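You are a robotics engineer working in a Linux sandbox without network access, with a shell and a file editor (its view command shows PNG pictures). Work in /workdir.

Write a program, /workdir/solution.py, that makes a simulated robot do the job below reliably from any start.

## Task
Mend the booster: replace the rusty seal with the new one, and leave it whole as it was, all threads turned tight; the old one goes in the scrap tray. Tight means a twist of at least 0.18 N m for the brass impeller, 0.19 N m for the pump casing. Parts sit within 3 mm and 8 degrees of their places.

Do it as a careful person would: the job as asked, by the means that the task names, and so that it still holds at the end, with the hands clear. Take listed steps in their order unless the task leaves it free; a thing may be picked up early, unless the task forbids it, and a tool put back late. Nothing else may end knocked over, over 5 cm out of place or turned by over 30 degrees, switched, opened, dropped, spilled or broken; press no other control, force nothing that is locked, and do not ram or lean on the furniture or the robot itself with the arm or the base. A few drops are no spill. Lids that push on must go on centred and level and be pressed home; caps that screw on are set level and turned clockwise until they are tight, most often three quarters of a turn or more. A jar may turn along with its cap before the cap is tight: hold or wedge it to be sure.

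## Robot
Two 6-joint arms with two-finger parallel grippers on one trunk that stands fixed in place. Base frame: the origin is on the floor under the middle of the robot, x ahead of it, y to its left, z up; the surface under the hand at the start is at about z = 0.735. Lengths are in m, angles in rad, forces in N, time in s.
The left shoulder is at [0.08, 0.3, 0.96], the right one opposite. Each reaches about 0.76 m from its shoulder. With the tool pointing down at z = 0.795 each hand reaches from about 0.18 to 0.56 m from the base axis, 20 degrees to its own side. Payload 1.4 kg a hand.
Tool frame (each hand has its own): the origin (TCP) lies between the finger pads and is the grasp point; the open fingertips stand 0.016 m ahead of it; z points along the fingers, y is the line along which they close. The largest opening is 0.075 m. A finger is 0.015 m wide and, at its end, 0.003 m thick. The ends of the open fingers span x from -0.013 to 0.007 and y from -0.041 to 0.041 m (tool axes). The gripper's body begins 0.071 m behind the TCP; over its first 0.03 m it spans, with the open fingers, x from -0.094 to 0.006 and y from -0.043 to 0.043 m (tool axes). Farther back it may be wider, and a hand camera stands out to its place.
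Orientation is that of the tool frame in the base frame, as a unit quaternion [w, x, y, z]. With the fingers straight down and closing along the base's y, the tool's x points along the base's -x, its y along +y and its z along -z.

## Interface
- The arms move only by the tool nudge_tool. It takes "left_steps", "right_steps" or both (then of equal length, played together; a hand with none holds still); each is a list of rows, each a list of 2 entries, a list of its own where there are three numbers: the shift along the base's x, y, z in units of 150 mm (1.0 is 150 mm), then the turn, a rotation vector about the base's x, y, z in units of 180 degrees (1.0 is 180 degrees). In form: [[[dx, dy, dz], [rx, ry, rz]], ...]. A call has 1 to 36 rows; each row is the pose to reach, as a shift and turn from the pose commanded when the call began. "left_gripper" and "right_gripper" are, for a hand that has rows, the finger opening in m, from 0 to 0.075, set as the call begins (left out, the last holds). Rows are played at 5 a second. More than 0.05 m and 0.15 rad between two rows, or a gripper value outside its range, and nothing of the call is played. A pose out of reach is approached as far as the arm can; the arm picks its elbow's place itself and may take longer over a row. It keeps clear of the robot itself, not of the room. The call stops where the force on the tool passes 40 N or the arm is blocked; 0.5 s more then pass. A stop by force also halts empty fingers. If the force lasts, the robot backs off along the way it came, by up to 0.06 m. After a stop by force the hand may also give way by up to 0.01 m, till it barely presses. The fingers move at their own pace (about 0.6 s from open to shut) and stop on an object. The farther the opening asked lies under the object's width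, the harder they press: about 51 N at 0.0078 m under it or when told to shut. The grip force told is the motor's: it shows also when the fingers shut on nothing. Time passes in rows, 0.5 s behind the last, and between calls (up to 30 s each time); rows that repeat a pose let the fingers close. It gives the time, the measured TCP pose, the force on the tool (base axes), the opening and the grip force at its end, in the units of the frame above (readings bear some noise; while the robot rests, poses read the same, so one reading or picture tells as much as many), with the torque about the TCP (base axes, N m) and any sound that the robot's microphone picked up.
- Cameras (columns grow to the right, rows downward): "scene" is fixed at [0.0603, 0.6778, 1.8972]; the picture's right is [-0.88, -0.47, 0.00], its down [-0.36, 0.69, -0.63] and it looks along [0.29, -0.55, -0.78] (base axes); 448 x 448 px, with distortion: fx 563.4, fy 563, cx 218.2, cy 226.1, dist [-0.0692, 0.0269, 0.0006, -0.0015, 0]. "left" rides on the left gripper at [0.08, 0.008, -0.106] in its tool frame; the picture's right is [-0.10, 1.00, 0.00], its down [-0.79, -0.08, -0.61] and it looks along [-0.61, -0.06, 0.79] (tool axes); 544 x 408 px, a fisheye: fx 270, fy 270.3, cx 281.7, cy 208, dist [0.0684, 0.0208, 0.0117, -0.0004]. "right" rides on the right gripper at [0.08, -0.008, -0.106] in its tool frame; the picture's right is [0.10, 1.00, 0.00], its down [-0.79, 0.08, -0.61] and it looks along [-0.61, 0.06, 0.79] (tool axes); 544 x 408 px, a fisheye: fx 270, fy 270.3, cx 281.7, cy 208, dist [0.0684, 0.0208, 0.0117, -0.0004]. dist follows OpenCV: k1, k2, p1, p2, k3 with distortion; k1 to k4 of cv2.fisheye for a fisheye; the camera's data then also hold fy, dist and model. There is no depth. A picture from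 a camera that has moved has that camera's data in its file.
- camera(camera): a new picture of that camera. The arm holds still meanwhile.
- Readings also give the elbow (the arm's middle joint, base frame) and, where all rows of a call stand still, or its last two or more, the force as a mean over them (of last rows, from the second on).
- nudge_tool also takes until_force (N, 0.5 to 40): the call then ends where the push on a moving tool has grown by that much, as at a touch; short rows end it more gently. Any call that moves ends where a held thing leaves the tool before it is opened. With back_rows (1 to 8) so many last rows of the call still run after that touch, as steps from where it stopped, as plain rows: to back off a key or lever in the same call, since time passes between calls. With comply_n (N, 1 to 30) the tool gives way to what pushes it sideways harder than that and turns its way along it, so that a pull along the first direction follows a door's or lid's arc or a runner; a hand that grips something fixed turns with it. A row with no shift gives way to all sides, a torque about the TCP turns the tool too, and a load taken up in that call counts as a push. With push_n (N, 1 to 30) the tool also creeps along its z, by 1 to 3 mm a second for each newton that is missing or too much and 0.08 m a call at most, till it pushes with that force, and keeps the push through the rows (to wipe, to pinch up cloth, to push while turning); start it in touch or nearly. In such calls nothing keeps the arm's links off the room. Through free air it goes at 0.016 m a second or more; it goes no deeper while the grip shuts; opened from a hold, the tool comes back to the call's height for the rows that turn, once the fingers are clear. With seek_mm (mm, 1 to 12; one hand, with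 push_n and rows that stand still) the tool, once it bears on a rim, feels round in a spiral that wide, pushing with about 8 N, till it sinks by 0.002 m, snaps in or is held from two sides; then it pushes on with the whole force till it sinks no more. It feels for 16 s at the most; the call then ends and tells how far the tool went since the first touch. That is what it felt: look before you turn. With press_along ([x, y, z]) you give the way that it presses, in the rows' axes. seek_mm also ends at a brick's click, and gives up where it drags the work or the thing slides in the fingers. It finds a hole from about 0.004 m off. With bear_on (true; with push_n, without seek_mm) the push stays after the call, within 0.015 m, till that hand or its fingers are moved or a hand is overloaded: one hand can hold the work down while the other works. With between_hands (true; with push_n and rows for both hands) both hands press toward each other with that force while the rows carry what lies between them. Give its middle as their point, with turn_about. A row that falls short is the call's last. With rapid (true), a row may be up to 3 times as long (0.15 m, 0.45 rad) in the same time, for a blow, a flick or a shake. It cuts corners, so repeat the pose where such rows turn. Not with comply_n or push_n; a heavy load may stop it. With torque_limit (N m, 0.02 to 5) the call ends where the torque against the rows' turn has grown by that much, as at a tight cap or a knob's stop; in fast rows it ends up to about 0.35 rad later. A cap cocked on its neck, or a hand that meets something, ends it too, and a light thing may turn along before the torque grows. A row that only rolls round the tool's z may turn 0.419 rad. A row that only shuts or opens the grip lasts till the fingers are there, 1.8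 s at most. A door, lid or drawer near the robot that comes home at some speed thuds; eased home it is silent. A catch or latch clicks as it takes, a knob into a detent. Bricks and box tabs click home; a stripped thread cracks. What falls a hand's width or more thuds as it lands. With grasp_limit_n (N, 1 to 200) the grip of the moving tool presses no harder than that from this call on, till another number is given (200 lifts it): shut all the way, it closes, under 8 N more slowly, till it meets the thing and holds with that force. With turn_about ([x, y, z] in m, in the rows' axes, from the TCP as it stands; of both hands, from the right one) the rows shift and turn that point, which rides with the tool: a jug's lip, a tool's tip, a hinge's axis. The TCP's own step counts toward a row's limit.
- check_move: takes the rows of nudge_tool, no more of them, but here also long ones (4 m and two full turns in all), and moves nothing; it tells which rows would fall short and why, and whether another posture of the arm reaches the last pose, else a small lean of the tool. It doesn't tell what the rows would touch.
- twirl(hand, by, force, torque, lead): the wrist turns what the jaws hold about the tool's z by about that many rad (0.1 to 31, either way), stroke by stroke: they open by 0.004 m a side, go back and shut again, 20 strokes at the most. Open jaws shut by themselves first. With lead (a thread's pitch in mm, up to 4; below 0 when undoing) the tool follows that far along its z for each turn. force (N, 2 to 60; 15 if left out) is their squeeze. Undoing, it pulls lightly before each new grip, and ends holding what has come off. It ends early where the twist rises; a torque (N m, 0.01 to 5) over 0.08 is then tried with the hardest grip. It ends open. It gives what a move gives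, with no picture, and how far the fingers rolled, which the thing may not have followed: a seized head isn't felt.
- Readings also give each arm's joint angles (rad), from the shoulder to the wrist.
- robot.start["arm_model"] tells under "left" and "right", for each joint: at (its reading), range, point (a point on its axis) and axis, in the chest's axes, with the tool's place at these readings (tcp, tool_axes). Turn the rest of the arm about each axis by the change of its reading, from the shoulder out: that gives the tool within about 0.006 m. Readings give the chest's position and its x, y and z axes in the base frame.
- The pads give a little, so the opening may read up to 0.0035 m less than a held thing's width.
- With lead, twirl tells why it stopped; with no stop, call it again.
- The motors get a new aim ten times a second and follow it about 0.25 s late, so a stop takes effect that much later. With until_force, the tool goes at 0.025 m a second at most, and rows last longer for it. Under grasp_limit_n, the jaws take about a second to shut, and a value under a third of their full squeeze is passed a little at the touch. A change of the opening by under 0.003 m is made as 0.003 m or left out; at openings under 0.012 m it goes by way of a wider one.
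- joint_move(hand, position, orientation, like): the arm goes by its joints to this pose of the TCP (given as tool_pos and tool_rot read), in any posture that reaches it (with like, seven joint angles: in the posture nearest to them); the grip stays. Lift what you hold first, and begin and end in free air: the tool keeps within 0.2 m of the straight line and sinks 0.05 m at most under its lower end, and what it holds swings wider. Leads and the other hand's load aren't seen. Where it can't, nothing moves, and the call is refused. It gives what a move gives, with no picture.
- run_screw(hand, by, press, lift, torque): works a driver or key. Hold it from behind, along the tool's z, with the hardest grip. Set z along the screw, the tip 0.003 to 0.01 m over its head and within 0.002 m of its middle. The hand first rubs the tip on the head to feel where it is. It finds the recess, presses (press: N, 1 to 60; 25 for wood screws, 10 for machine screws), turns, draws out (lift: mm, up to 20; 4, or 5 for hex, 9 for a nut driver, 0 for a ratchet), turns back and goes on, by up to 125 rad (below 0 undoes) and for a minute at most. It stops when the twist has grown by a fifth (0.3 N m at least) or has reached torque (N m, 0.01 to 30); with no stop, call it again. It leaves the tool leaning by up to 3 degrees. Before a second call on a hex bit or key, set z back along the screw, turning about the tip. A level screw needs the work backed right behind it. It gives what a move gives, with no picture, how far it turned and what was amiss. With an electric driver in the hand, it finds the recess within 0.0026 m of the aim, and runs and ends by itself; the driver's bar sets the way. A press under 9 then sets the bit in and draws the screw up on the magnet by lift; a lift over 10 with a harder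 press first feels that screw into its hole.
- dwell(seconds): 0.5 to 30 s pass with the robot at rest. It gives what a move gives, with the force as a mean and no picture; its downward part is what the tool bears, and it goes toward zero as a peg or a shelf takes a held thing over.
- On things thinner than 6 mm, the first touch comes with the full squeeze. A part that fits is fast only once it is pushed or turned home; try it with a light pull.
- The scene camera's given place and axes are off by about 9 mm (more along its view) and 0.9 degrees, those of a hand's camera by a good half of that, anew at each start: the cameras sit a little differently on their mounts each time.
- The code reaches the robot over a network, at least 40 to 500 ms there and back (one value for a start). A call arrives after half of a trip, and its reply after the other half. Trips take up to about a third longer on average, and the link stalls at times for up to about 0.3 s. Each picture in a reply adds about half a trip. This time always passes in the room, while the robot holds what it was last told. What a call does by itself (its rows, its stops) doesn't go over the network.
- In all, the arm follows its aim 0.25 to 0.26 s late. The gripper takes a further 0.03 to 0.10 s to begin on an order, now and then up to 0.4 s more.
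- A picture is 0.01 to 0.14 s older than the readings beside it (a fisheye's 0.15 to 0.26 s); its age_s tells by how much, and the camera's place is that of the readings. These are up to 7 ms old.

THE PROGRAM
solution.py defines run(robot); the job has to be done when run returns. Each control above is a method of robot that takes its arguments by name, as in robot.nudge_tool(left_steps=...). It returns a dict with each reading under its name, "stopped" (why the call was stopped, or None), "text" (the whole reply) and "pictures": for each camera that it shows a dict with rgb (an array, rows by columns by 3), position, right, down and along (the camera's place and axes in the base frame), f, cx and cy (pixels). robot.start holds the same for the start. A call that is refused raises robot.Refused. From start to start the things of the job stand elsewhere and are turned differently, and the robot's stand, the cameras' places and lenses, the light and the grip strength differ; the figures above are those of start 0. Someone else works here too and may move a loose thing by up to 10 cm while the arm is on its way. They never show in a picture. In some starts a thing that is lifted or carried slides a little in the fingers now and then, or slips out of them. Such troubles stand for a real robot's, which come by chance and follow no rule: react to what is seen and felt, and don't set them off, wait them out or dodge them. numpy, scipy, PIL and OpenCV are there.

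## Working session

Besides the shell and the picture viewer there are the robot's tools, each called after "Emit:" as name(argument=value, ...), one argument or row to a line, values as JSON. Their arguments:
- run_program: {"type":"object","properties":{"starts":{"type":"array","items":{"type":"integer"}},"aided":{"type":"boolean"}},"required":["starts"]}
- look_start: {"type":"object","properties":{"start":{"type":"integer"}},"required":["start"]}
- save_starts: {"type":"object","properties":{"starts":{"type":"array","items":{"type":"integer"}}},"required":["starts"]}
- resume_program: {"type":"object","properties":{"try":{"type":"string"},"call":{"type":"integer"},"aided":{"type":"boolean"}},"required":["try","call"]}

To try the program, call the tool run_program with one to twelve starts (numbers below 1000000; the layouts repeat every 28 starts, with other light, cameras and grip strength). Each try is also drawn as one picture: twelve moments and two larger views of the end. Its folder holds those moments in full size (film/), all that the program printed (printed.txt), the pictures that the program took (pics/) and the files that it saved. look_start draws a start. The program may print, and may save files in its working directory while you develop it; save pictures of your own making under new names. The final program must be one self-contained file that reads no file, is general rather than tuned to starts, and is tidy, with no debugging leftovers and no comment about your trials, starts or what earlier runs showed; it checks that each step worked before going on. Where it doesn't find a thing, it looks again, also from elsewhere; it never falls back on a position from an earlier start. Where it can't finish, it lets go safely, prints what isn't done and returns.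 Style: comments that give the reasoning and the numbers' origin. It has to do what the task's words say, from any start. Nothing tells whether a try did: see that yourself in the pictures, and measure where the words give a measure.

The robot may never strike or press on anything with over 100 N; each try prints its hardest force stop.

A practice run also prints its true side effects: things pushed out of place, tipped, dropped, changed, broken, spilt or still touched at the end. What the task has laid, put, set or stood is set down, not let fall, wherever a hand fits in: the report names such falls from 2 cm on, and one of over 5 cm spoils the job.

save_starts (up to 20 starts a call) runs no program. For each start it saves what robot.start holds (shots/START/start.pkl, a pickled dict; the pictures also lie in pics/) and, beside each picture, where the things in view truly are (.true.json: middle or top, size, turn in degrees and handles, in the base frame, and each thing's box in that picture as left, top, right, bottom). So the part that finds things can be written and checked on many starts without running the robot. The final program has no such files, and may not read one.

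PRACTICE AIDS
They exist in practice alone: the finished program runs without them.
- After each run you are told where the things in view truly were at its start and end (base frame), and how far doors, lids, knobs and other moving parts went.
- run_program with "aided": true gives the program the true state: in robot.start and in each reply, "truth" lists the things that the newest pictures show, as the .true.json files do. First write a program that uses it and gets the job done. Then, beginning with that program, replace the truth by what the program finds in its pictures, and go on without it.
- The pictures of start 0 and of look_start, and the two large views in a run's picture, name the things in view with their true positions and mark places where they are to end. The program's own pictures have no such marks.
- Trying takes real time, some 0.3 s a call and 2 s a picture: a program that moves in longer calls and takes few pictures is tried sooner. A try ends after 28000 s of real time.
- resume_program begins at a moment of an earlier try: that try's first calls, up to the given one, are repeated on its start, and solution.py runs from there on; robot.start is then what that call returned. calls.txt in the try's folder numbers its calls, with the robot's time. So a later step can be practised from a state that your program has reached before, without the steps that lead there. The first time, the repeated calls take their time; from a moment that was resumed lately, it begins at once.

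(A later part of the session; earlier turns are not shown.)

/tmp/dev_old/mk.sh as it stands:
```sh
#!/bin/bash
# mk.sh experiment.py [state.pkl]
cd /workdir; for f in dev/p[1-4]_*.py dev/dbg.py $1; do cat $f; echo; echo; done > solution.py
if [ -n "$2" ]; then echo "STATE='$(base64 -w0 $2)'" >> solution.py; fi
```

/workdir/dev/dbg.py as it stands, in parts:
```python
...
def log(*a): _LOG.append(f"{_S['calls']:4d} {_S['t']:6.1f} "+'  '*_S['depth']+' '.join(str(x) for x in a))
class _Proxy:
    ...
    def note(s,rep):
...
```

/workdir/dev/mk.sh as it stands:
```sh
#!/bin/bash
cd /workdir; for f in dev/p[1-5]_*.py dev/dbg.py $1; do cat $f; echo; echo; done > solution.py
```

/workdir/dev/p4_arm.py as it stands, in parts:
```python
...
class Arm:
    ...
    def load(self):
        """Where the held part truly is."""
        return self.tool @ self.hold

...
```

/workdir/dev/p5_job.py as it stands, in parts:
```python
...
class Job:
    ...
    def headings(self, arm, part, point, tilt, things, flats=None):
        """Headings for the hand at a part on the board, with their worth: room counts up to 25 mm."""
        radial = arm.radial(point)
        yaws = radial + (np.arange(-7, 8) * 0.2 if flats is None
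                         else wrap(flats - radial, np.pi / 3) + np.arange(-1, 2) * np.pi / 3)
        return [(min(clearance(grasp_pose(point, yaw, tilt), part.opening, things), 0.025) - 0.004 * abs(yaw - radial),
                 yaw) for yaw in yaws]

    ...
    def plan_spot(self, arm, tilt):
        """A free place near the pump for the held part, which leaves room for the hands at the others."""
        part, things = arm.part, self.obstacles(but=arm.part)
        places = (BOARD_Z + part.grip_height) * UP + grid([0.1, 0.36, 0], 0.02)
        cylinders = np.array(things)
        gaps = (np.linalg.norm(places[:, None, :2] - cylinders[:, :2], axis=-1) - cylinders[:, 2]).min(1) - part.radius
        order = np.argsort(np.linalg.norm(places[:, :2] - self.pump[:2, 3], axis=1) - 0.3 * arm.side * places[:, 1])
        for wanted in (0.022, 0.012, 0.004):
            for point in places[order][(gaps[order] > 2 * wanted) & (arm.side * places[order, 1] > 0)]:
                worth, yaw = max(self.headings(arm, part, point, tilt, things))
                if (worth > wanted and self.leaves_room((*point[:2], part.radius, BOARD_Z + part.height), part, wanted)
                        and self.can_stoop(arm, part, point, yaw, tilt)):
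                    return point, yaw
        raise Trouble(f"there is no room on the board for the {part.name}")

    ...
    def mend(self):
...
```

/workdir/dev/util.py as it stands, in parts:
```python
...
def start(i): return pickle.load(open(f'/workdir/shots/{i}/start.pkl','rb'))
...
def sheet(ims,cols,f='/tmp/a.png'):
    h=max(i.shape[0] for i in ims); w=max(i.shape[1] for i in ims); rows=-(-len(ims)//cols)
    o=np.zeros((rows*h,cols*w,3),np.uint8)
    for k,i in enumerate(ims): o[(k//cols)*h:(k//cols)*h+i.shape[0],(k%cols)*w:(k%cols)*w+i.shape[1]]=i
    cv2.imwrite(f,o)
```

```bash
cd /workdir; sed -n 331,620p dev/p5_job.py; cat dev/dbg.py; cat dev/env.py dev/util.py
```

```text
                if not self.see_standing(self.look(arm), part):
                    part.frame = None
                if part.frame is None or np.linalg.norm(part.frame[:3, 3] - planned) > 0.012:
                    break
                if part is self.casing:
                    yaw += wrap(yaw_of(part.frame) - yaw, np.pi / 3)
            else:
                place = part.frame[:3, 3]
                target = grasp_pose(place + part.grip_height * UP, yaw, tilt)
                arm.settle(raised(target, height), 0.0015)
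                if arm.lower(target, 0.007) or arm.tool[2, 3] - target[2, 3] < 0.003:
                    if self.grip(arm, part, place):
                        part.frame = None
                        return arm
                    arm.let_go(part.opening)
                arm.go(raised(target, height + 0.01), step=0.01)
        raise Trouble(f"the {part.name} can't be gripped")

    def put_down(self, arm, place, yaw):
        """Stand the held part on a level surface at `place`, let go and rise."""
        part, target = arm.part, flat_pose(*place[:2], yaw, place[2])
        self.travel(arm, raised(target, 0.03) @ inv(arm.hold))
        self.look(arm)
        # A part that is gripped low hangs above the fingertips, which touch first.
        tips = apply(target @ inv(arm.hold), PADS)[2] - 0.012
        arm.lower(raised(target, max(place[2] - tips, 0) - 0.002), 0.005)
        if arm.load[2, 3] - place[2] > 0.012:
            raise Trouble(f"something is in the way under the {part.name}")
        part.frame = flat_pose(*arm.load[:2, 3], yaw_of(arm.load), place[2])
        self.release(arm)

    def release(self, arm):
        part = arm.part
        arm.let_go(part.opening)
        arm.go(raised(arm.tool, part.height - part.grip_height + 0.035), step=0.01)

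    def set_aside(self, arm):
        upright = inv(arm.hold)
        point, yaw = self.plan_spot(arm, np.arccos(-upright[2, 2]))
        self.put_down(arm, np.array([*point[:2], BOARD_Z]), yaw)

    def scrap(self, arm):
        """Stand the held seal in the tray, which is looked at last from right above."""
        for _ in range(5):
            planned = self.tray
            yaws = arm.radial(planned) + np.array([0, 0.3, -0.3, 0.6, -0.6])
            target = next((pose_ for pose_ in (flat_pose(*planned[:2], yaw, 0.751) for yaw in yaws)
                           if arm.reaches(pose_ @ inv(arm.hold), raised(pose_, 0.13) @ inv(arm.hold))), None)
            if target is None:
                raise Trouble("the tray is out of reach")
            self.travel(arm, raised(target, 0.13) @ inv(arm.hold))
            if not self.see_tray(self.look(arm)):
                self.search("tray", self.see_tray, arms=[arm])
            elif np.linalg.norm(self.tray - planned) < 0.012:
                return self.put_down(arm, np.array([*self.tray[:2], 0.751]), yaw_of(target))
        raise Trouble("the tray doesn't stay in its place")

    # ------------------------------------------------------------ at the pump

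    def hover(self, arm, part, yaw, tilt):
        """Look at the pump from just above the part that is on top."""
        self.travel(arm, grasp_pose(self.on_axis(self.top() + 0.03), yaw, tilt), part.opening)
        return self.look(arm)

    def grip_on_pump(self, arm, part, z, yaw, tilt):
        """With the open hand about the part or just above it, grip it; its underside is at height z."""
        for _ in range(3):
            target = grasp_pose(self.on_axis(z + part.grip_height), yaw, tilt)
            if arm.tool[2, 3] - target[2, 3] > 0.008:
                arm.settle(raised(target, arm.tool[2, 3] - target[2, 3]), 0.0015)
                arm.lower(target, 0.008)
            arm.settle(target, 0.0013)
            if self.grip(arm, part, self.on_axis(z)):
                return
            arm.let_go(part.opening)
            arm.go(raised(target, 0.03), step=0.01)
            picture = self.look(arm)
            if part is self.casing:
                yaw += wrap(yaw_of(self.see_hexagon(picture, pose(self.on_axis(z)))) - yaw, np.pi / 3)
        raise Trouble(f"the {part.name} can't be gripped on the pump")

    def swing(self, arm, angle, lead, step=0.1, **options):
        """Turn the hand about the pump's axis, rising by `lead` a turn; gives the angle made and any stop."""
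        start, before = arm.aim, yaw_of(arm.tool)
        count = int(abs(angle) / step) + 1
        stop = arm.play([about(self.on_axis(0), UP * share, UP * lead * share / (2 * np.pi)) @ start
                         for share in np.arange(1, count + 1) * angle / count], **options)
        return wrap(yaw_of(arm.tool) - before), stop

    def regrip(self, arm, part, z, toward):
        """Open, swing back toward one end of the window, and grip again; the casing by two flats."""
        yaw, tilt = yaw_of(arm.tool), self.tilt
        arm.command = arm.read
        arm.let_go(part.opening)
        back = toward - yaw
        if part is self.casing:
            back = np.fix(back / (np.pi / 3) + 0.04 * np.sign(back)) * np.pi / 3
        arm.go(*(grasp_pose(self.on_axis(z + part.grip_height + 0.001), yaw + back * share, tilt)
                 for share in np.linspace(0, 1, int(abs(back) / 0.1) + 2)))
        self.look(arm)
        self.grip_on_pump(arm, part, z, yaw + back, tilt)

    def comes_free(self, arm):
        """Pull with a few newtons; a part that stays on its thread is let down again."""
        start = arm.tool
        arm.go(raised(start, 0.012), step=0.003)
        if arm.tool[2, 3] - start[2, 3] > 0.003:
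            return True
        arm.go(start, step=0.006)
        return False

    def unscrew(self, part):
        arm, (first, last) = self.worker, self.window
        # Views from across the window teach the joints' offsets, on which the strokes' roundness depends.
        for yaw in (last, (first + last) / 2, first) if part is self.casing else (first,):
            picture = self.hover(arm, part, yaw, self.tilt)
        seen = self.see_on_pump(picture, part)
        if seen is None:
            raise Trouble(f"the {part.name} isn't on the pump")
        if part is self.casing:
            yaw += (yaw_of(self.see_hexagon(picture, seen)) - yaw) % (np.pi / 3)
            self.hover(arm, part, yaw, self.tilt)
        self.grip_on_pump(arm, part, part.seat, yaw, self.tilt)
        turned = 0.0
        while turned < (part.turns + 2) * 2 * np.pi:
            made, stop = self.swing(arm, last - yaw_of(arm.tool), part.lead)
            if stop:
                raise Trouble(f"the {part.name} won't turn: {stop}")
            turned += made
            if turned > part.turns * 2 * np.pi - 1.0 and self.comes_free(arm):
                return arm
            self.regrip(arm, part, part.seat + part.lead * turned / (2 * np.pi), first)
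        raise Trouble(f"the {part.name} doesn't come off its thread")

    def pull_off(self, part):
        """Grip a part that only sits on the pump."""
        arm = self.right if part is self.rusty else self.worker
        tilt = next((tilt for tilt in (self.tilt, *TILTS) if self.serves_pump(arm, part, tilt)), None)
        if tilt is None:
            raise Trouble(f"the {part.name} is out of reach")
        yaw = arm.radial(self.on_axis(0))
        self.hover(arm, part, yaw, tilt)
        if self.see_on_pump(self.hover(arm, part, yaw, tilt), part) is None:
            raise Trouble(f"the {part.name} isn't on the pump")
        self.grip_on_pump(arm, part, part.seat, yaw, tilt)
        return arm

    def lift_out(self, arm):
        """Draw the held part up along the axis, turning the hand back to where the arm reaches highest."""
        part = arm.part
        part.on_pump = False
        start, back = arm.load, arm.radial(self.on_axis(0)) - yaw_of(arm.load)
        rise = self.top() + 0.015 - start[2, 3]
        arm.go(*(flat_pose(*self.on_axis(0)[:2], yaw_of(start) + back * max(2 * share - 1, 0), start[2, 3] + rise * share)
                 @ inv(arm.hold) for share in np.linspace(0.1, 1, 10)), step=0.004)
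        self.look(arm)
        if arm.load[2, 3] < self.top() - 0.002:
            raise Trouble(f"the {part.name} hasn't come off")

    def insert(self, arm):
        """Lower the held part along the pump's axis until it rests on its seat or on the start of its thread."""
        part, yaw = arm.part, arm.radial(self.on_axis(0))
        rest = part.seat + part.turns * part.lead

        def centred(z, tap=(0, 0)):
            return flat_pose(*self.on_axis(0)[:2], yaw, z) @ flat_pose(*np.multiply(tap, 0.001))

        self.travel(arm, centred(max(self.top(), part.ledges[0]) + 0.013) @ inv(arm.hold))
        self.look(arm)
        arm.settle(centred(max(self.top(), part.ledges[0]) + 0.011), 0.0007)
        for ledge in part.ledges:
            for tap in TAPS:
                arm.lower(centred(ledge + 0.006, tap), 0.003)
                self.look(arm)
                if arm.lower(centred(ledge - 0.004, tap), 0.002, 0.0006):
                    break
                self.look(arm, strained=True)
                if arm.load[2, 3] < ledge - 0.0025:
                    break
                self.learn_depth(arm, ledge)
                arm.go(centred(ledge + 0.014, tap) @ inv(arm.hold), step=0.005)
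            else:
                raise Trouble(f"the {part.name} doesn't go on")
        arm.lower(centred(rest - 0.004), 0.003, guided=True)
        self.look(arm, strained=True)
        return arm.load[2, 3] - rest

    def learn_depth(self, arm, ledge):
        """A part that bears on a ledge is at a known height, which tells its distance from the camera."""
        eye = (arm.tool @ arm.mount)[:3, 3]
        ratio = (ledge - eye[2]) / (arm.load[2, 3] - eye[2])
        if abs(arm.load[2, 3] - ledge) < 0.002 and lean(arm.load) < 0.06:
            arm.part.depth *= ratio
            arm.hold[:3, 3] = arm.mount[:3, 3] + ratio * (arm.hold - arm.mount)[:3, 3]

    def tighten(self, arm):
        """Turn on by single degrees until the twist is enough; False if the part just turns along."""
        start = yaw_of(arm.tool)
        for _ in range(30):
            lag = wrap(yaw_of(arm.tool) - yaw_of(arm.aim))
            if arm.twist > TIGHT and lag > 0.05:
                return True
            if yaw_of(arm.tool) < self.window[0] - 0.04 or (start - yaw_of(arm.tool) > 0.1 and lag < 0.03):
                break
            self.swing(arm, -0.022, 0, 0.011)
        return False

    def screw_on(self, arm):
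        part, (last, first) = arm.part, self.window
        full, turned = part.turns * 2 * np.pi, 0.0
        for stroke in range(6 * part.turns + 8):
            while (left := yaw_of(arm.tool) - last) > 0.06:
                # A stop comes a third of a second late, so the last 50 degrees are turned slowly.
                free = full - 0.9 - turned
                angle, step = (min(left, free), 0.07) if free > 0.1 else (min(left, 0.6), 0.02)
                made, stop = self.swing(arm, -angle, part.lead, step, torque_limit=0.3)
                turned -= made
                if stop or wrap(yaw_of(arm.tool) - yaw_of(arm.aim)) > 0.05:
                    before = yaw_of(arm.tool)
                    if self.tighten(arm):
                        arm.command = arm.read
                        return
                    turned += before - yaw_of(arm.tool)
            if not part.on_pump:
                if self.comes_free(arm):
                    arm.lower(raised(arm.load, -0.015), 0.003, guided=True)
                    self.swing(arm, first - yaw_of(arm.tool), 0)
                    turned = 0.0
                    continue
                part.on_pump = True
            self.regrip(arm, part, part.seat + part.lead * max(full - turned, 0) / (2 * np.pi), first)
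        raise Trouble(f"the {part.name} doesn't get tight")

    # ------------------------------------------------------------ the steps

    def take_off(self, part):
        arm = self.unscrew(part) if part.turns else self.pull_off(part)
        self.lift_out(arm)
        if part is self.rusty:
            self.scrap(arm)
        else:
            self.set_aside(arm)

    def put_on(self, part):
        arm = self.pick(part)
        if self.insert(arm) > 0.004:
            raise Trouble(f"the {part.name} doesn't go home")
        if part.turns:
            self.screw_on(arm)
        part.on_pump = True
        self.release(arm)
        seen = self.see_on_pump(self.look(arm), part)
        if seen is None or abs(seen[2, 3] - part.seat) > 0.0025:
            print(f"The {part.name} doesn't look seated.")

    def survey(self):
        for arm in self.arms:
            picture = self.get_bearings(arm)
            if arm is self.left:
                self.see_standing(picture, self.new)
            else:
                self.see_tray(picture)
            self.park(arm)
        if self.new.frame is None:
            self.search("new seal", lambda picture: self.see_standing(picture, self.new))
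        if self.tray is None:
            self.search("tray", self.see_tray)
        self.choose_worker()

    def mend(self):
        self.survey()
        for part in (self.casing, self.diffuser, self.impeller, self.rusty):
            self.take_off(part)
        for part in (self.new, self.impeller, self.diffuser, self.casing):
            self.put_on(part)
        self.park(self.active)


def run(robot):
    job = Job(robot)
    try:
        job.mend()
    except Trouble as trouble:
        print("Not done:", trouble)
import pickle, traceback, time as _time
np.set_printoptions(suppress=True,linewidth=250,precision=4)
_LOG=[]; _T={}; _S=dict(calls=0,t=0,pics=0,depth=0)
_NAMES={'casing':'pump casing','diffuser':'white diffuser','impeller':'brass impeller','rusty seal':'rusty seal','new seal':'new seal'}
def mm(v): return '['+' '.join(f'{x*1000:.1f}' for x in np.ravel(v))+']'
def dg(v): return '['+' '.join(f'{np.degrees(x):.1f}' for x in np.ravel(v))+']'
def log(*a): _LOG.append(f"{_S['calls']:4d} {_S['t']:6.1f} "+'  '*_S['depth']+' '.join(str(x) for x in a))
class _Proxy:
    def __init__(s,r): s.r=r; s.start=r.start; s.note(r.start)
    def note(s,rep):
        _S['t']=rep.get('t',_S['t'])
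        for t in rep.get('truth',[]) or []:
            if 'centre' in t: _T[t['name']]=t
        for k,v in rep.items():
            if 'sound' in k or 'hear' in k or 'microphone' in k: log('SOUND',k,v)
        if rep.get('stopped'): log('STOP',rep['stopped'][:110])
        for k in rep:
            if 'out of reach' in k: log('REACH',k,rep[k])
        return rep
    def nudge_tool(s,**k): _S['calls']+=1; return s.note(s.r.nudge_tool(**k))
    def camera(s,**k): _S['calls']+=1; _S['pics']+=1; return s.note(s.r.camera(**k))
def _truth(part,frame):
    t=_T.get(_NAMES[part.name]); b=_T.get('seal repair kit board')
    if not t or not b or frame is None: return ''
    c=np.array(t['centre'])-np.r_[b['centre'][:2],0]
    return f"err {mm(apply(frame,UP*part.height/2)-c)} ttilt {t['tilt']} tyaw {t['yaw']}"
def _wrap(cls,name,after=None,before=None):
    f=getattr(cls,name)
    def g(self,*a,**k):
        pre=before(self,*a,**k) if before else None
        _S['depth']+=1
        try: r=f(self,*a,**k)
        finally: _S['depth']-=1
        if after: after(self,r,pre,*a,**k)
        return r
    setattr(cls,name,g)
def _look(j,r,pre,arm,strained=False):
    f=j.fit; s=gap(arm.tool,pre)
    log('look',arm.name[0],mm(apply(arm.tool,PADS)),f'y{np.degrees(yaw_of(arm.tool)):.0f} sh {f.share():.2f}/{f.count()} sur',mm(s[:3]),dg(s[3:]),'pump',mm(j.pump[:2,3]),dg(yaw_of(j.pump)),
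        *(['| LOAD',mm(arm.load[:3,3]),dg(arm.load[:2,2]),f'sh {j.load_fit.share():.2f} c {j.load_fit.colour:.2f} hold',mm(arm.hold[:3,3]),_truth(arm.part,arm.load)] if arm.part else []))
_wrap(Job,'look',_look,lambda j,arm,strained=False:arm.tool)
def _pf(j): return '' if j.part_fit is None else f'sh {j.part_fit.share():.2f} c {j.part_fit.colour:.2f}'
_wrap(Job,'see_standing',lambda j,r,pre,p,part,**k:log('standing',part.name,r,_pf(j),*( [mm(part.frame[:3,3]),dg(yaw_of(part.frame)),_truth(part,part.frame)] if r else [])))
_wrap(Job,'see_on_pump',lambda j,r,pre,p,part:log('on_pump',part.name,_pf(j),*([mm(r[:3,3]),dg(r[:2,2]),_truth(part,r)] if r is not None else ['NONE'])))
_wrap(Job,'see_tray',lambda j,r,pre,p:log('tray',r,j.tray,_T.get('scrap tray',{}).get('centre')))
_wrap(Job,'get_bearings',lambda j,r,pre,arm:log('bearings',arm.name,'shift',mm(arm.shift),'off',dg(arm.offsets),'wood',arm.wood,_T.get('seal repair kit board',{}).get('centre')))
_wrap(Job,'choose_worker',lambda j,r,pre:log('worker',j.worker.name,dg(j.tilt),dg(j.window)))
_wrap(Job,'plan_pick',lambda j,r,pre,part:log('plan_pick',r[0].name,dg(r[1:])))
_wrap(Job,'plan_spot',lambda j,r,pre,*a:log('spot',mm(r[0]),dg(r[1])))
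_wrap(Job,'grip',lambda j,r,pre,arm,part,place:log('grip',r,f'w {arm.width}','pads-place',mm(apply(arm.tool,PADS)-place)))
_wrap(Job,'swing',lambda j,r,pre,arm,*a,**k:log('swing',dg(a[0]),'made',dg(r[0]),'lag',dg(wrap(yaw_of(arm.tool)-yaw_of(arm.aim))),'T',arm.twist,'F',arm.reply[arm.name+'_force'],'w',arm.width,_truth(arm.part,arm.load) if arm.part else ''))
_wrap(Job,'comes_free',lambda j,r,pre,arm:log('free',r,mm(arm.tool[2,3]-pre)),lambda j,arm:arm.tool[2,3])
_wrap(Job,'tighten',lambda j,r,pre,arm:log('TIGHT',r,arm.twist))
_wrap(Job,'learn_depth',lambda j,r,pre,arm,l:log('BLOCKED at',l,'depth',round(arm.part.depth,4),mm(arm.load[:3,3])))
_wrap(Arm,'settle',lambda a,r,pre,t,tol:log('settle',_S['calls']-pre,mm(gap(t,a.load)[:3]),dg(gap(t,a.load)[3:])) if _S['calls']>pre else None,lambda *a:_S['calls'])
def _step(a,r,pre,*x,**k):
    if 'path' in _S: _S['path'].append(a.load[:3,3]-_S['goal'][:3,3])
_wrap(Arm,'play',_step)
def _lb(a,t,*x,**k): _S['path']=[]; _S['goal']=t
_wrap(Arm,'lower',lambda a,r,pre,t,*x,**k:log('lower',r,f'to {t[2,3]*1000:.1f} lag',mm(a.tool[2,3]-a.aim[2,3]),' '.join(mm(p) for p in _S.pop('path')[-9:])),_lb)
def _save(j,name):
    def b(job,*a):
        log('=====',name,*[getattr(x,'name','') for x in a])
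    return b
for _n in ('take_off','put_on','pick','insert','screw_on','put_down','lift_out','search'): _wrap(Job,_n,None,(lambda n:lambda j,*a,**k:log('==',n,*[x if isinstance(x,str) else getattr(x,'name','') for x in a]))(_n))
_run=run
def run(robot):
    t0=_time.process_time()
    try: _run(_Proxy(robot))
    except Exception: s=traceback.format_exc(); log(s); print(s[-900:])
    finally:
        log('END'); open('log.txt','w').write('\n'.join(_LOG)+'\n'); print('calls',_S['calls'],'pics',_S['pics'],'t',_S['t'],'cpu',round(_time.process_time()-t0))
import sys,time,re,os; sys.path.insert(0,'/workdir/dev')
from util import *
for _f in sorted(glob.glob('/workdir/dev/p[1-5]_*.py'))+['/workdir/dev/ba.py']: exec(compile(open(_f).read(),_f,'exec'))
def rectify(p,frame,origin,ex,ey,xr,yr,S=8,gamma=0.55,grid=True):
    """view of a plane; xr, yr in mm; y upward"""
    xs=np.arange(xr[0],xr[1],1/S); ys=np.arange(yr[1],yr[0],-1/S); X,Y=np.meshgrid(xs,ys)
    P=np.asarray(origin)+X[...,None]*1e-3*ex+Y[...,None]*1e-3*ey
    m=p.project(apply(frame,P)).astype(np.float32)
    im=cv2.remap(np.ascontiguousarray(p.data['rgb'][...,::-1]),m,None,cv2.INTER_CUBIC)
    im=(255*(im/255.)**gamma).astype(np.uint8)
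    if grid:
        for x in range(-(-xr[0]//5)*5,xr[1],5):
            for y in range(-(-yr[0]//5)*5,yr[1],5): cv2.circle(im,(int((x-xr[0])*S),int((yr[1]-y)*S)),1,(0,255,0) if x%10==0 and y%10==0 else (255,255,0),-1)
        for x in range(-(-xr[0]//10)*10,xr[1],10): cv2.putText(im,str(x),(int((x-xr[0])*S)-8,12),0,.4,(0,0,255))
        for y in range(-(-yr[0]//10)*10,yr[1],10): cv2.putText(im,str(y),(0,int((yr[1]-y)*S)+4),0,.4,(0,0,255))
    return im
def side_view(p,frame,xr,yr,c=(0,0,0),**k):
    eye=inv(frame)[:3,3]; d=unit((np.asarray(c)-eye)*[1,1,0]); return rectify(p,frame,np.asarray(c,float),np.cross(d,UP),UP,xr,yr,**k)
def top_view(p,frame,z,r,c=(0,0),**k): return rectify(p,frame,np.array([c[0],c[1],z]),np.array([1.,0,0]),np.array([0,1.,0]),(-r,r),(-r,r),**k)
def zoom(p,f,height,radius,label='',size=400):
    c=p.project(apply(f.frame,[0,0,height/2])).astype(int); r=int((radius*1.4+.004)*270/np.linalg.norm(apply(f.frame,[0,0,height/2])))
    S=max(2,int(round(size/2/r))); x0,y0=max(c[0]-r,0),max(c[1]-r,0)
    im=cv2.resize(draw(p,[f],S,(x0,y0,x0+2*r,y0+2*r)),(size,size)); cv2.putText(im,label,(5,15),0,.5,(0,255,255)); return im
import json,pickle,glob,sys,cv2,numpy as np
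np.set_printoptions(suppress=True,linewidth=200,precision=4)
def start(i): return pickle.load(open(f'/workdir/shots/{i}/start.pkl','rb'))
def loadpic(f):
    c=json.load(open(f[:-4]+'.json')); c['rgb']=cv2.imread(f)[...,::-1].copy(); return c
def truth0(i):
    T={}
    for c in ['scene','left','right']:
        for t in json.load(open(f'/workdir/shots/{i}/pics/000_{c}.true.json'))['things']:
            if 'centre' in t: T[t['name']]=t
    return T
def draw(pic,fits,S=2,crop=None,gamma=0.7):
    im=(255*(pic.data['rgb'][...,::-1]/255.)**gamma).astype(np.uint8)
    im=cv2.resize(im,None,fx=S,fy=S,interpolation=cv2.INTER_CUBIC)
    for f in fits:
        if not hasattr(f,'debug'): continue
        _,px,n,off,left,good,g=f.debug
        for p,nn,o,l,gd in zip(px,n,off,left,good):
            q=((p+nn*(o-l)+.5)*S-.5)*16
            cv2.circle(im,(int(q[0]),int(q[1])),16,(0,255,0) if gd>.5 else (0,0,255),-1,cv2.LINE_AA,4)
    if crop: im=im[crop[1]*S:crop[3]*S,crop[0]*S:crop[2]*S]
    return im
def sheet(ims,cols,f='/tmp/a.png'):
    h=max(i.shape[0] for i in ims); w=max(i.shape[1] for i in ims); rows=-(-len(ims)//cols)
    o=np.zeros((rows*h,cols*w,3),np.uint8)
    for k,i in enumerate(ims): o[(k//cols)*h:(k//cols)*h+i.shape[0],(k%cols)*w:(k%cols)*w+i.shape[1]]=i
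    cv2.imwrite(f,o)
```

```bash
cd /workdir; python - <<'E'
import re
s=open('dev/p5_job.py').read()
s=s.replace("""                worth, yaw = max(self.headings(arm, part, point, tilt, things))
                if (worth > wanted and""","""                worth, yaw = max(self.headings(arm, part, point, tilt, things))
                if (worth > wanted and""")
s=s.replace("0.025) - 0.004 * abs(yaw - radial),","0.025) - 0.008 * abs(yaw - radial),")
open('dev/p5_job.py','w').write(s)
E
dev/mk.sh; python -c "import ast;ast.parse(open('solution.py').read())"
```

```text
(no output)
```

Emit:
run_program(
  starts=[0,1],
  aided=true,
)

```text
start 0: the program ran to its end; ended at 223 s after 103 calls; force stops 0; side effects: none; picture: runs/019_start0/film.png
truly, at the start (base frame, m): new seal middle [0.398, 0.193, 0.757], turned 146.0 degrees; pump casing middle [0.432, 0.0, 0.876], turned -90.0 degrees; scrap tray top [0.502, -0.255, 0.751], turned -90.0 degrees; scrap tray middle [0.502, -0.255, 0.759], turned -90.0 degrees; booster pump body middle [0.439, 0.0, 0.808], turned -90.0 degrees; seal repair kit board middle [0.432, 0.0, 0.757], turned -90.0 degrees; seal repair leaflet middle [0.744, -0.038, 0.868], turned -91.0 degrees
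truly, at the end (base frame, m): new seal middle [0.398, 0.193, 0.757], turned 146.0 degrees; white diffuser middle [0.338, -0.275, 0.771], turned -130.0 degrees; brass impeller middle [0.432, 0.0, 0.866], turned -90.0 degrees; pump casing middle [0.375, -0.158, 0.783], turned -66.0 degrees; rusty seal middle [0.432, 0.0, 0.849], turned -90.0 degrees; scrap tray top [0.502, -0.255, 0.751], turned -90.0 degrees; scrap tray middle [0.502, -0.255, 0.759], turned -90.0 degrees; booster pump body middle [0.439, 0.0, 0.808], turned -90.0 degrees; seal repair kit board middle [0.432, 0.0, 0.757], turned -90.0 degrees
^^^^^^^^^^^^^^^^^^^^^^^^^^^
  File "solution.py", line 1495, in g
    try: r=f(self,*a,**k)
           ~^^^^^^^^^^^^^
  File "solution.py", line 1199, in put_down
    self.travel(arm, raised(target, 0.03) @ inv(arm.hold))
    ~~~~~~~~~~~^^^^^^^^^^^^^^^^^^^^^^^^^^^^^^^^^^^^^^^^^^^
  File "solution.py", line 1076, in travel
    arm.go(raised(target, max(high + 0.005 - apply(target, PADS)[2], 0)), target, grip=grip)
    ~~~~~~^^^^^^^^^^^^^^^^^^^^^^^^^^^^^^^^^^^^^^^^^^^^^^^^^^^^^^^^^^^^^^^^^^^^^^^^^^^^^^^^^^
  File "solution.py", line 796, in go
    stop = self.play(rows[1:] + rows[-1:], grip)
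  File "solution.py", line 1495, in g
    try: r=f(self,*a,**k)
           ~^^^^^^^^^^^^^
  File "solution.py", line 764, in play
    return self.send(commands, grip, **options)
           ~~~~~~~~~^^^^^^^^^^^^^^^^^^^^^^^^^^^
  File "solution.py", line 783, in send
    raise Slipped
<run_path>.Slipped

calls 103 pics 21 t 223.1 cpu 4

start 1: the program ran to its end; ended at 18 s after 12 calls; force stops 0; side effects: none; picture: runs/019_start1/film.png
truly, at the start (base frame, m): new seal middle [0.38, 0.07, 0.757], turned -12.0 degrees; pump casing middle [0.432, -0.05, 0.876], turned -90.0 degrees; scrap tray top [0.502, -0.305, 0.751], turned -90.0 degrees; scrap tray middle [0.502, -0.305, 0.759], turned -90.0 degrees; booster pump body middle [0.439, -0.05, 0.808], turned -90.0 degrees; seal repair kit board middle [0.432, -0.05, 0.757], turned -90.0 degrees; seal repair leaflet middle [0.784, -0.137, 0.868], turned -74.0 degrees
truly, at the end (base frame, m): new seal middle [0.38, 0.07, 0.757], turned -12.0 degrees; pump casing middle [0.432, -0.05, 0.876], turned -90.0 degrees; scrap tray top [0.502, -0.305, 0.751], turned -90.0 degrees; booster pump body middle [0.439, -0.05, 0.808], turned -90.0 degrees; seal repair kit board middle [0.432, -0.05, 0.757], turned -90.0 degrees; scrap tray middle [0.502, -0.305, 0.759], turned -90.0 degrees; seal repair leaflet middle [0.784, -0.137, 0.868], turned -74.0 degrees
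Not done: the pump isn't where it was
calls 12 pics 7 t 17.7 cpu 2
```

```bash
cd /workdir; cat runs/019_start0/log.txt | cut -c1-260 | head -120; echo; cat runs/019_start1/log.txt | cut -c1-260
```

```text
   4    3.2 bearings left shift [-450.5 4.7 -0.7] off [-0.3 -0.3 -0.3 -3.7 -0.7 3.2] wood [5.0215 0.6142 0.2315] [0.432, 0.0, 0.757]
   4    3.2 standing new seal True sh 0.59 c 0.62 [-34.7 194.3 748.5] [-0.0] err [-0.7 1.3 1.5] ttilt 0 tyaw 146.0
   9   10.0 bearings right shift [-432.3 2.5 0.6] off [0.1 0.0 0.0 0.7 1.7 -1.5] wood [4.8692 0.4895 0.1587] [0.432, 0.0, 0.757]
   9   10.0 tray True [ 0.0773 -0.2562  0.747 ] [0.502, -0.255, 0.759]
  10   13.1 worker right [27.0] [-27.3 104.5]
  10   13.1 == take_off casing
  12   17.9   look r [2.5 -2.6 952.5] y104 sh 0.96/173 sur [1.3 -0.8 -0.9] [-1.2 -0.2 -0.1] pump [-0.1 -0.7] [-0.2]
  14   21.3   look r [-0.5 0.5 944.7] y39 sh 0.96/193 sur [-1.3 1.2 -1.1] [0.6 0.5 0.3] pump [0.2 -0.4] [0.0]
  16   24.7   look r [1.2 0.0 948.5] y-28 sh 0.93/161 sur [1.3 0.8 -1.1] [0.6 -0.4 -0.3] pump [1.0 -0.5] [0.0]
  16   24.7   on_pump casing sh 0.82 c 0.83 [0.9 -0.3 839.7] [0.2 -0.1] err [1.0 -0.4 -0.3] ttilt 0 tyaw -90.0
  18   26.9   look r [-2.7 1.5 945.4] y-0 sh 0.98/163 sur [-2.8 1.8 -0.3] [-0.2 0.2 0.4] pump [0.9 -0.4] [0.0]
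  19   30.1   settle 1 [-0.5 0.6 0.2] [-0.1 0.1 -0.3]
  25   36.3   lower True to 913.3 lag [3.2] [-0.0 0.4 30.6] [-0.2 -0.2 24.3] [-0.5 -0.1 17.2] [1.0 0.5 11.7] [-0.1 0.7 2.8] [0.0 -0.2 0.2]
  26   38.5   grip True w 0.0395 pads-place [-0.0 0.9 67.8]
  27   42.9   swing [105.1] made [104.6] lag [-0.6] T -0.07 F [-3.1, -1.3, -1.7] w 0.0395 err [-1.4 3.8 0.7] ttilt 0 tyaw 14.0
  30   50.0   look r [7.1 -5.6 909.2] y-15 sh 0.97/154 sur [2.5 -1.7 0.4] [0.2 -0.1 -0.3] pump [0.7 -0.4] [-0.0]
  31   53.1   settle 1 [0.6 -1.0 1.2] [0.2 -0.2 0.0]
  32   55.5   grip True w 0.0395 pads-place [-1.0 -0.6 66.3]
  33   60.6   swing [120.5] made [120.8] lag [1.0] T -0.1 F [-3.2, -0.8, -2.6] w 0.0395 err [0.3 -2.4 0.4] ttilt 0 tyaw 135.0
  36   67.2   look r [3.2 -6.4 912.1] y-16 sh 0.97/156 sur [0.1 -0.2 -0.1] [0.0 -0.0 -0.0] pump [0.6 -0.5] [-0.0]
  38   73.4   settle 2 [0.6 0.4 1.8] [0.3 -0.4 0.1]
  39   75.8   grip True w 0.0395 pads-place [-0.3 -1.3 65.6]
  40   80.7   swing [119.7] made [118.6] lag [-1.4] T -0.07 F [-0.2, 0.8, -3.6] w 0.0395 err [-0.5 -2.9 0.2] ttilt 0 tyaw -107.0
  43   87.3   look r [-1.4 -6.4 915.4] y-16 sh 0.97/166 sur [0.4 -0.0 0.3] [0.1 0.1 0.0] pump [0.8 -0.5] [0.0]
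  45   93.5   settle 2 [0.3 -0.0 0.7] [0.0 -0.1 0.0]
  46   95.9   grip True w 0.0395 pads-place [-0.0 -1.2 68.0]
  47  101.0   swing [121.0] made [119.2] lag [-0.8] T -0.1 F [-1.6, -1.8, -1.8] w 0.0395 err [-1.8 0.0 0.4] ttilt 0 tyaw 12.0
  50  107.6   look r [-4.5 -5.8 912.9] y-16 sh 0.98/174 sur [0.1 -0.3 0.1] [0.1 0.0 -0.0] pump [1.2 -0.5] [-0.0]
  52  113.8   settle 2 [-0.3 0.3 0.2] [0.1 -0.1 0.0]
  53  116.0   grip True w 0.0395 pads-place [0.0 -1.3 67.5]
  54  121.1   swing [121.7] made [119.3] lag [-0.4] T -0.11 F [-0.1, -2.3, -2.7] w 0.0395 err [-2.2 0.2 -0.2] ttilt 1 tyaw 131.0
  57  127.7   look r [-7.5 -2.0 914.1] y-16 sh 0.97/178 sur [-0.0 -0.0 -0.1] [-0.1 0.1 0.1] pump [1.3 -0.6] [-0.0]
  59  133.9   settle 2 [-0.2 0.3 -0.1] [0.1 -0.0 -0.0]
  60  136.1   grip True w 0.0395 pads-place [-0.2 -1.3 68.2]
  61  141.2   swing [122.5] made [119.3] lag [-1.2] T -0.1 F [3.4, -0.9, 2.0] w 0.0395 err [-2.6 -0.3 0.0] ttilt 1 tyaw -110.0
  63  144.2   free False [0.0]
  66  151.4   look r [-7.8 -2.4 914.4] y-16 sh 0.97/178 sur [0.7 0.1 -0.2] [-0.1 -0.1 -0.1] pump [1.4 -0.8] [-0.0]
  69  160.7   settle 3 [-0.0 0.6 0.8] [0.2 0.1 -0.0]
  70  162.9   grip True w 0.0395 pads-place [-0.2 -1.2 69.5]
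  71  168.1   swing [122.5] made [121.8] lag [0.8] T -0.04 F [-2.8, -2.8, -3.8] w 0.0395 err [-1.4 -0.5 0.5] ttilt 3 tyaw 12.0
  72  169.9   free True [3.6]
  72  169.9   == lift_out right
  74  175.8     look r [-11.1 -6.2 962.5] y41 sh 0.95/204 sur [-1.2 -0.6 0.3] [-0.4 0.1 0.2] pump [0.3 -0.8] [0.1] | LOAD [-12.9 -5.6 893.0] [2.3 0.6] sh 0.86 c 0.86 hold [27.4 1.2 69.9] err [1.5 -0.2 1.0] ttilt 3 tyaw -51.0
  74  175.8   spot [-60.0 -160.0 815.0] [24.3]
  74  175.8   == put_down right  
  77  181.1     look r [-75.4 -165.2 847.6] y26 sh 0.93/194 sur [-1.1 -1.0 2.7] [0.2 0.1 -0.1] pump [0.3 -0.8] [0.1] | LOAD [-76.4 -163.8 778.2] [1.7 -0.3] sh 0.84 c 0.93 hold [27.4 1.2 69.9] err [-0.3 -3.1 2.2] ttilt 2 tyaw -66.0
  84  188.3     lower False to 745.0 lag [4.2] [-9.1 -1.8 24.9] [0.5 1.6 21.4] [2.8 1.0 17.7] [0.0 -0.2 12.5] [-1.1 -1.0 7.2] [2.5 0.3 4.6] [2.2 0.4 4.2]
  86  192.0 == take_off diffuser
  89  196.2   look r [-10.3 -5.1 915.9] y40 sh 0.97/225 sur [0.8 0.5 -1.0] [-0.4 -0.2 -0.1] pump [0.0 -0.7] [0.0]
  91  197.4   look r [-9.4 -2.9 916.5] y40 sh 0.96/220 sur [-0.3 0.0 -0.2] [0.1 0.0 0.0] pump [-0.0 -0.5] [0.0]
  91  197.4   on_pump diffuser sh 0.77 c 0.80 [-0.9 -1.3 839.9] [-0.0 0.0] err [0.1 -1.3 0.9] ttilt 0 tyaw -91.0
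  93  203.8   settle 2 [-0.4 -0.6 0.3] [-0.1 0.0 0.1]
  99  209.8   lower True to 877.3 lag [3.0] [0.0 0.1 38.3] [-0.5 -0.7 28.7] [0.8 0.4 22.3] [0.4 0.6 13.8] [-0.6 -0.5 6.2] [-0.4 0.2 -0.0]
 100  212.4   grip True w 0.0599 pads-place [0.5 0.3 30.9]
 100  212.4   == lift_out right
 102  217.5     look r [-9.5 -5.3 915.0] y40 sh 0.93/233 sur [-0.0 -0.1 -0.4] [-0.0 -0.0 0.1] pump [0.0 -0.6] [0.0] | LOAD [-11.8 -6.9 885.3] [1.3 1.0] sh 0.88 c 0.62 hold [13.3 0.2 32.6] err [-0.3 -0.5 1.3] ttilt 2 tyaw -90.0
 102  217.5   spot [-80.0 -280.0 780.0] [4.1]
 102  217.5   == put_down right  
 103  223.1       SOUND heard thud
 103  223.1       STOP stopped in row 16 (right hand): the held thing left the tool; the commanded pose is now the measured one
 103  223.1 Traceback (most recent call last):
  File "solution.py", line 1532, in run
    try: _run(_Proxy(robot))
         ~~~~^^^^^^^^^^^^^^^
  File "solution.py", line 1459, in run
    job.mend()
    ~~~~~~~~^^
  File "solution.py", line 1450, in mend
    self.take_off(part)
    ~~~~~~~~~~~~~^^^^^^
  File "solution.py", line 1495, in g
    try: r=f(self,*a,**k)
           ~^^^^^^^^^^^^^
  File "solution.py", line 1419, in take_off
    self.set_aside(arm)
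    ~~~~~~~~~~~~~~^^^^^
  File "solution.py", line 1217, in set_aside
    self.put_down(arm, np.array([*point[:2], BOARD_Z]), yaw)
    ~~~~~~~~~~~~~^^^^^^^^^^^^^^^^^^^^^^^^^^^^^^^^^^^^^^^^^^^
  File "solution.py", line 1495, in g
    try: r=f(self,*a,**k)
           ~^^^^^^^^^^^^^
  File "solution.py", line 1199, in put_down
    self.travel(arm, raised(target, 0.03) @ inv(arm.hold))
    ~~~~~~~~~~~^^^^^^^^^^^^^^^^^^^^^^^^^^^^^^^^^^^^^^^^^^^
  File "solution.py", line 1076, in travel
    arm.go(raised(target, max(high + 0.005 - apply(target, PADS)[2], 0)), target, grip=grip)
    ~~~~~~^^^^^^^^^^^^^^^^^^^^^^^^^^^^^^^^^^^^^^^^^^^^^^^^^^^^^^^^^^^^^^^^^^^^^^^^^^^^^^^^^^
  File "solution.py", line 796, in go
    stop = self.play(rows[1:] + rows[-1:], grip)
  File "solution.py", line 1495, in g
    try: r=f(self,*a,**k)
           ~^^^^^^^^^^^^^
  File "solution.py", line 764, in play
    return self.send(commands, grip, **options)
           ~~~~~~~~~^^^^^^^^^^^^^^^^^^^^^^^^^^^
  File "solution.py", line 783, in send
    raise Slipped
<run_path>.Slipped

 103  223.1 END

   4    3.2 bearings left shift [-434.0 55.1 -0.9] off [-0.1 0.0 0.0 -0.2 -1.0 1.1] wood [4.9646 0.5077 0.1702] [0.432, -0.05, 0.757]
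   4    3.2 standing new seal True sh 0.59 c 0.77 [-53.3 121.9 748.5] [-0.0] err [-1.3 1.9 1.5] ttilt 0 tyaw -12.0
   9    9.9 bearings right shift [-443.2 42.0 9.0] off [0.2 -0.3 -0.3 -0.3 0.2 -1.8] wood [5.0903 0.4899 0.1664] [0.432, -0.05, 0.757]
   9    9.9 tray True [ 0.0736 -0.2557  0.747 ] [0.502, -0.305, 0.759]
  10   13.1 worker right [27.0] [-31.9 99.9]
  10   13.1 == take_off casing
  12   17.7 END
```

View /workdir/runs/019_start0/film.png

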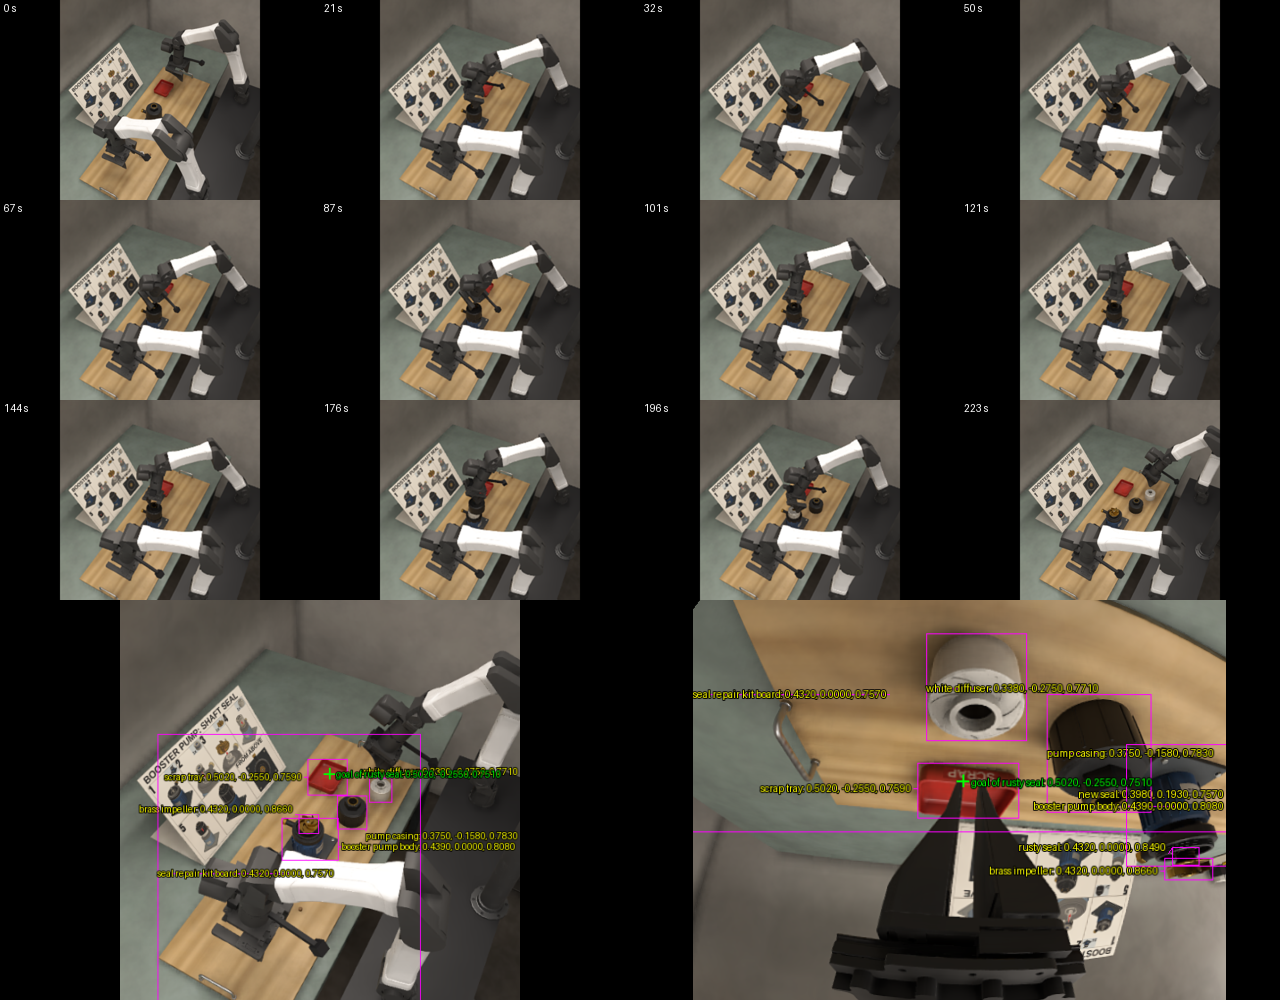

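```bash
cd /workdir; ls runs/019_start1 runs/019_start1/pics; cat runs/019_start1/calls.txt | cut -c1-200; python - <<'E'
exec(open('dev/env.py').read())
fs=sorted(glob.glob('runs/019_start1/pics/*right.png'))
print(fs)
sheet([cv2.imread(f) for f in fs],3)
E
```

```text
runs/019_start1:
calls.txt
film
film.png
log.txt
pics
printed.txt
solution.py

runs/019_start1/pics:
000_left.json
000_left.png
000_right.json
000_right.png
000_scene.json
000_scene.png
001_left.json
001_left.png
003_left.json
003_left.png
004_left.json
004_left.png
007_right.json
007_right.png
009_right.json
009_right.png
010_right.json
010_right.png
014_right.json
014_right.png
1 0.1 s camera
2 3.2 s nudge_tool
3 3.3 s camera
4 3.4 s camera
5 6.8 s nudge_tool
6 6.8 s camera
7 9.9 s nudge_tool
8 10.1 s camera
9 10.2 s camera
10 13.1 s nudge_tool
11 17.7 s nudge_tool
12 17.8 s camera
['runs/019_start1/pics/000_right.png', 'runs/019_start1/pics/007_right.png', 'runs/019_start1/pics/009_right.png', 'runs/019_start1/pics/010_right.png', 'runs/019_start1/pics/014_right.png']
```

View /tmp/a.png

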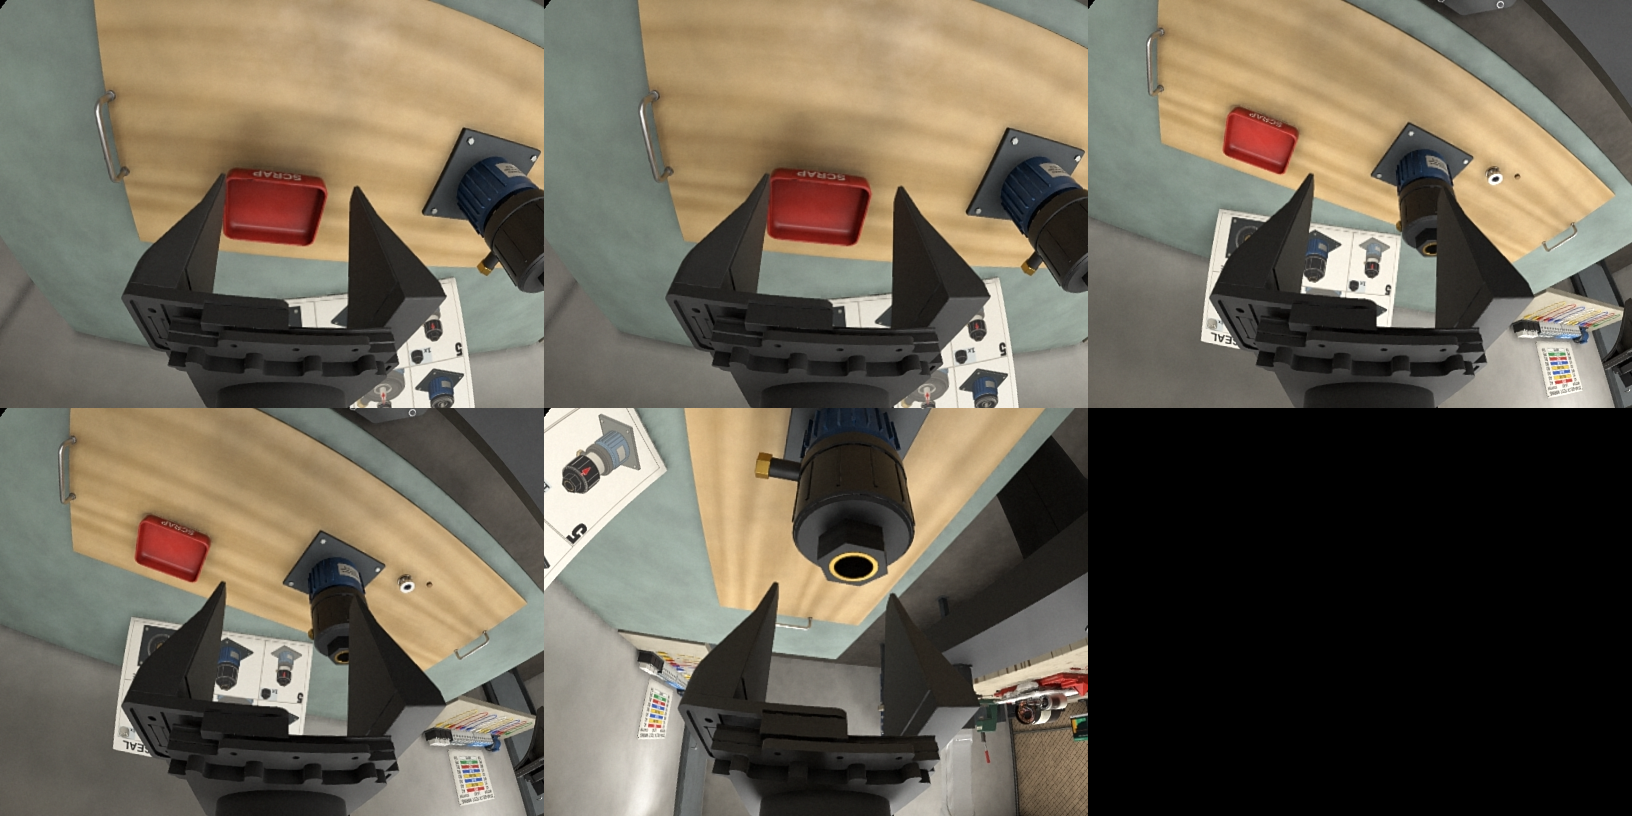

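```bash
cd /workdir; df -h . | tail -1; python - <<'E'
s=open('dev/dbg.py').read()
s=s.replace("""    def nudge_tool(s,**k): _S['calls']+=1; return s.note(s.r.nudge_tool(**k))
    def camera(s,**k): _S['calls']+=1; _S['pics']+=1; return s.note(s.r.camera(**k))
""","""    def keep(s,rep):
        r=dict(rep); r['pictures']={c:{k:v for k,v in p.items() if k!='rgb'} for c,p in (rep.get('pictures') or {}).items()}; _REP.append(r); return rep
    def nudge_tool(s,**k): _S['calls']+=1; return s.note(s.keep(s.r.nudge_tool(**k)))
    def camera(s,**k): _S['calls']+=1; _S['pics']+=1; return s.note(s.keep(s.r.camera(**k)))
""").replace("s.start=r.start; s.note(r.start)","s.start=r.start; s.note(s.keep(r.start))").replace("_LOG=[];","_LOG=[]; _REP=[];")
s=s.replace("log('END'); open(","log('END'); pickle.dump(_REP,open('replies.pkl','wb')); open(")
open('dev/dbg.py','w').write(s)
open('dev/replay.py','w').write('''
# exec after env.py: replay(folder, upto) runs the job on recorded replies and returns the Job at call `upto`
class Done(BaseException): pass
class Replay:
    def __init__(s,folder,upto=None):
        s.reps=pickle.load(open(folder+'/replies.pkl','rb')); s.k=0; s.upto=upto
        files=sorted(glob.glob(folder+'/pics/*.png'),key=lambda f:int(os.path.basename(f).split('_')[0])); files=[f for f in files if not os.path.basename(f).startswith('000_')]
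        s.files={}
        for k,r in enumerate(s.reps[1:],1):
            if r['pictures']: s.files[k]=files.pop(0)
        s.start=s.reps[0]
        for c,p in s.start['pictures'].items():
            if os.path.exists(f'{folder}/pics/000_{c}.png'): p['rgb']=cv2.imread(f'{folder}/pics/000_{c}.png')[...,::-1].copy()
    def get(s,k):
        r=dict(s.reps[k])
        if r['pictures']: r['pictures']={c:dict(p,rgb=cv2.imread(s.files[k])[...,::-1].copy()) for c,p in r['pictures'].items()}
        return r
    def next(s,pic):
        if s.k==s.upto or s.k+1>=len(s.reps): raise Done
        s.k+=1; r=s.get(s.k)
        if bool(r['pictures'])!=pic: print('replay diverges at',s.k); raise Done
        return r
    def nudge_tool(s,**k): return s.next(False)
    def camera(s,**k): return s.next(True)
def replay(folder,upto=None):
    r=Replay(folder,upto); j=Job(r)
    try: j.mend()
    except Done: pass
    except (Trouble,Slipped) as e: print('ended',repr(e),r.k)
    r.upto=None
    return j,r
''')
E
dev/mk.sh
```

```text
/dev/vda        252G  1.8G   80G   3% /
```

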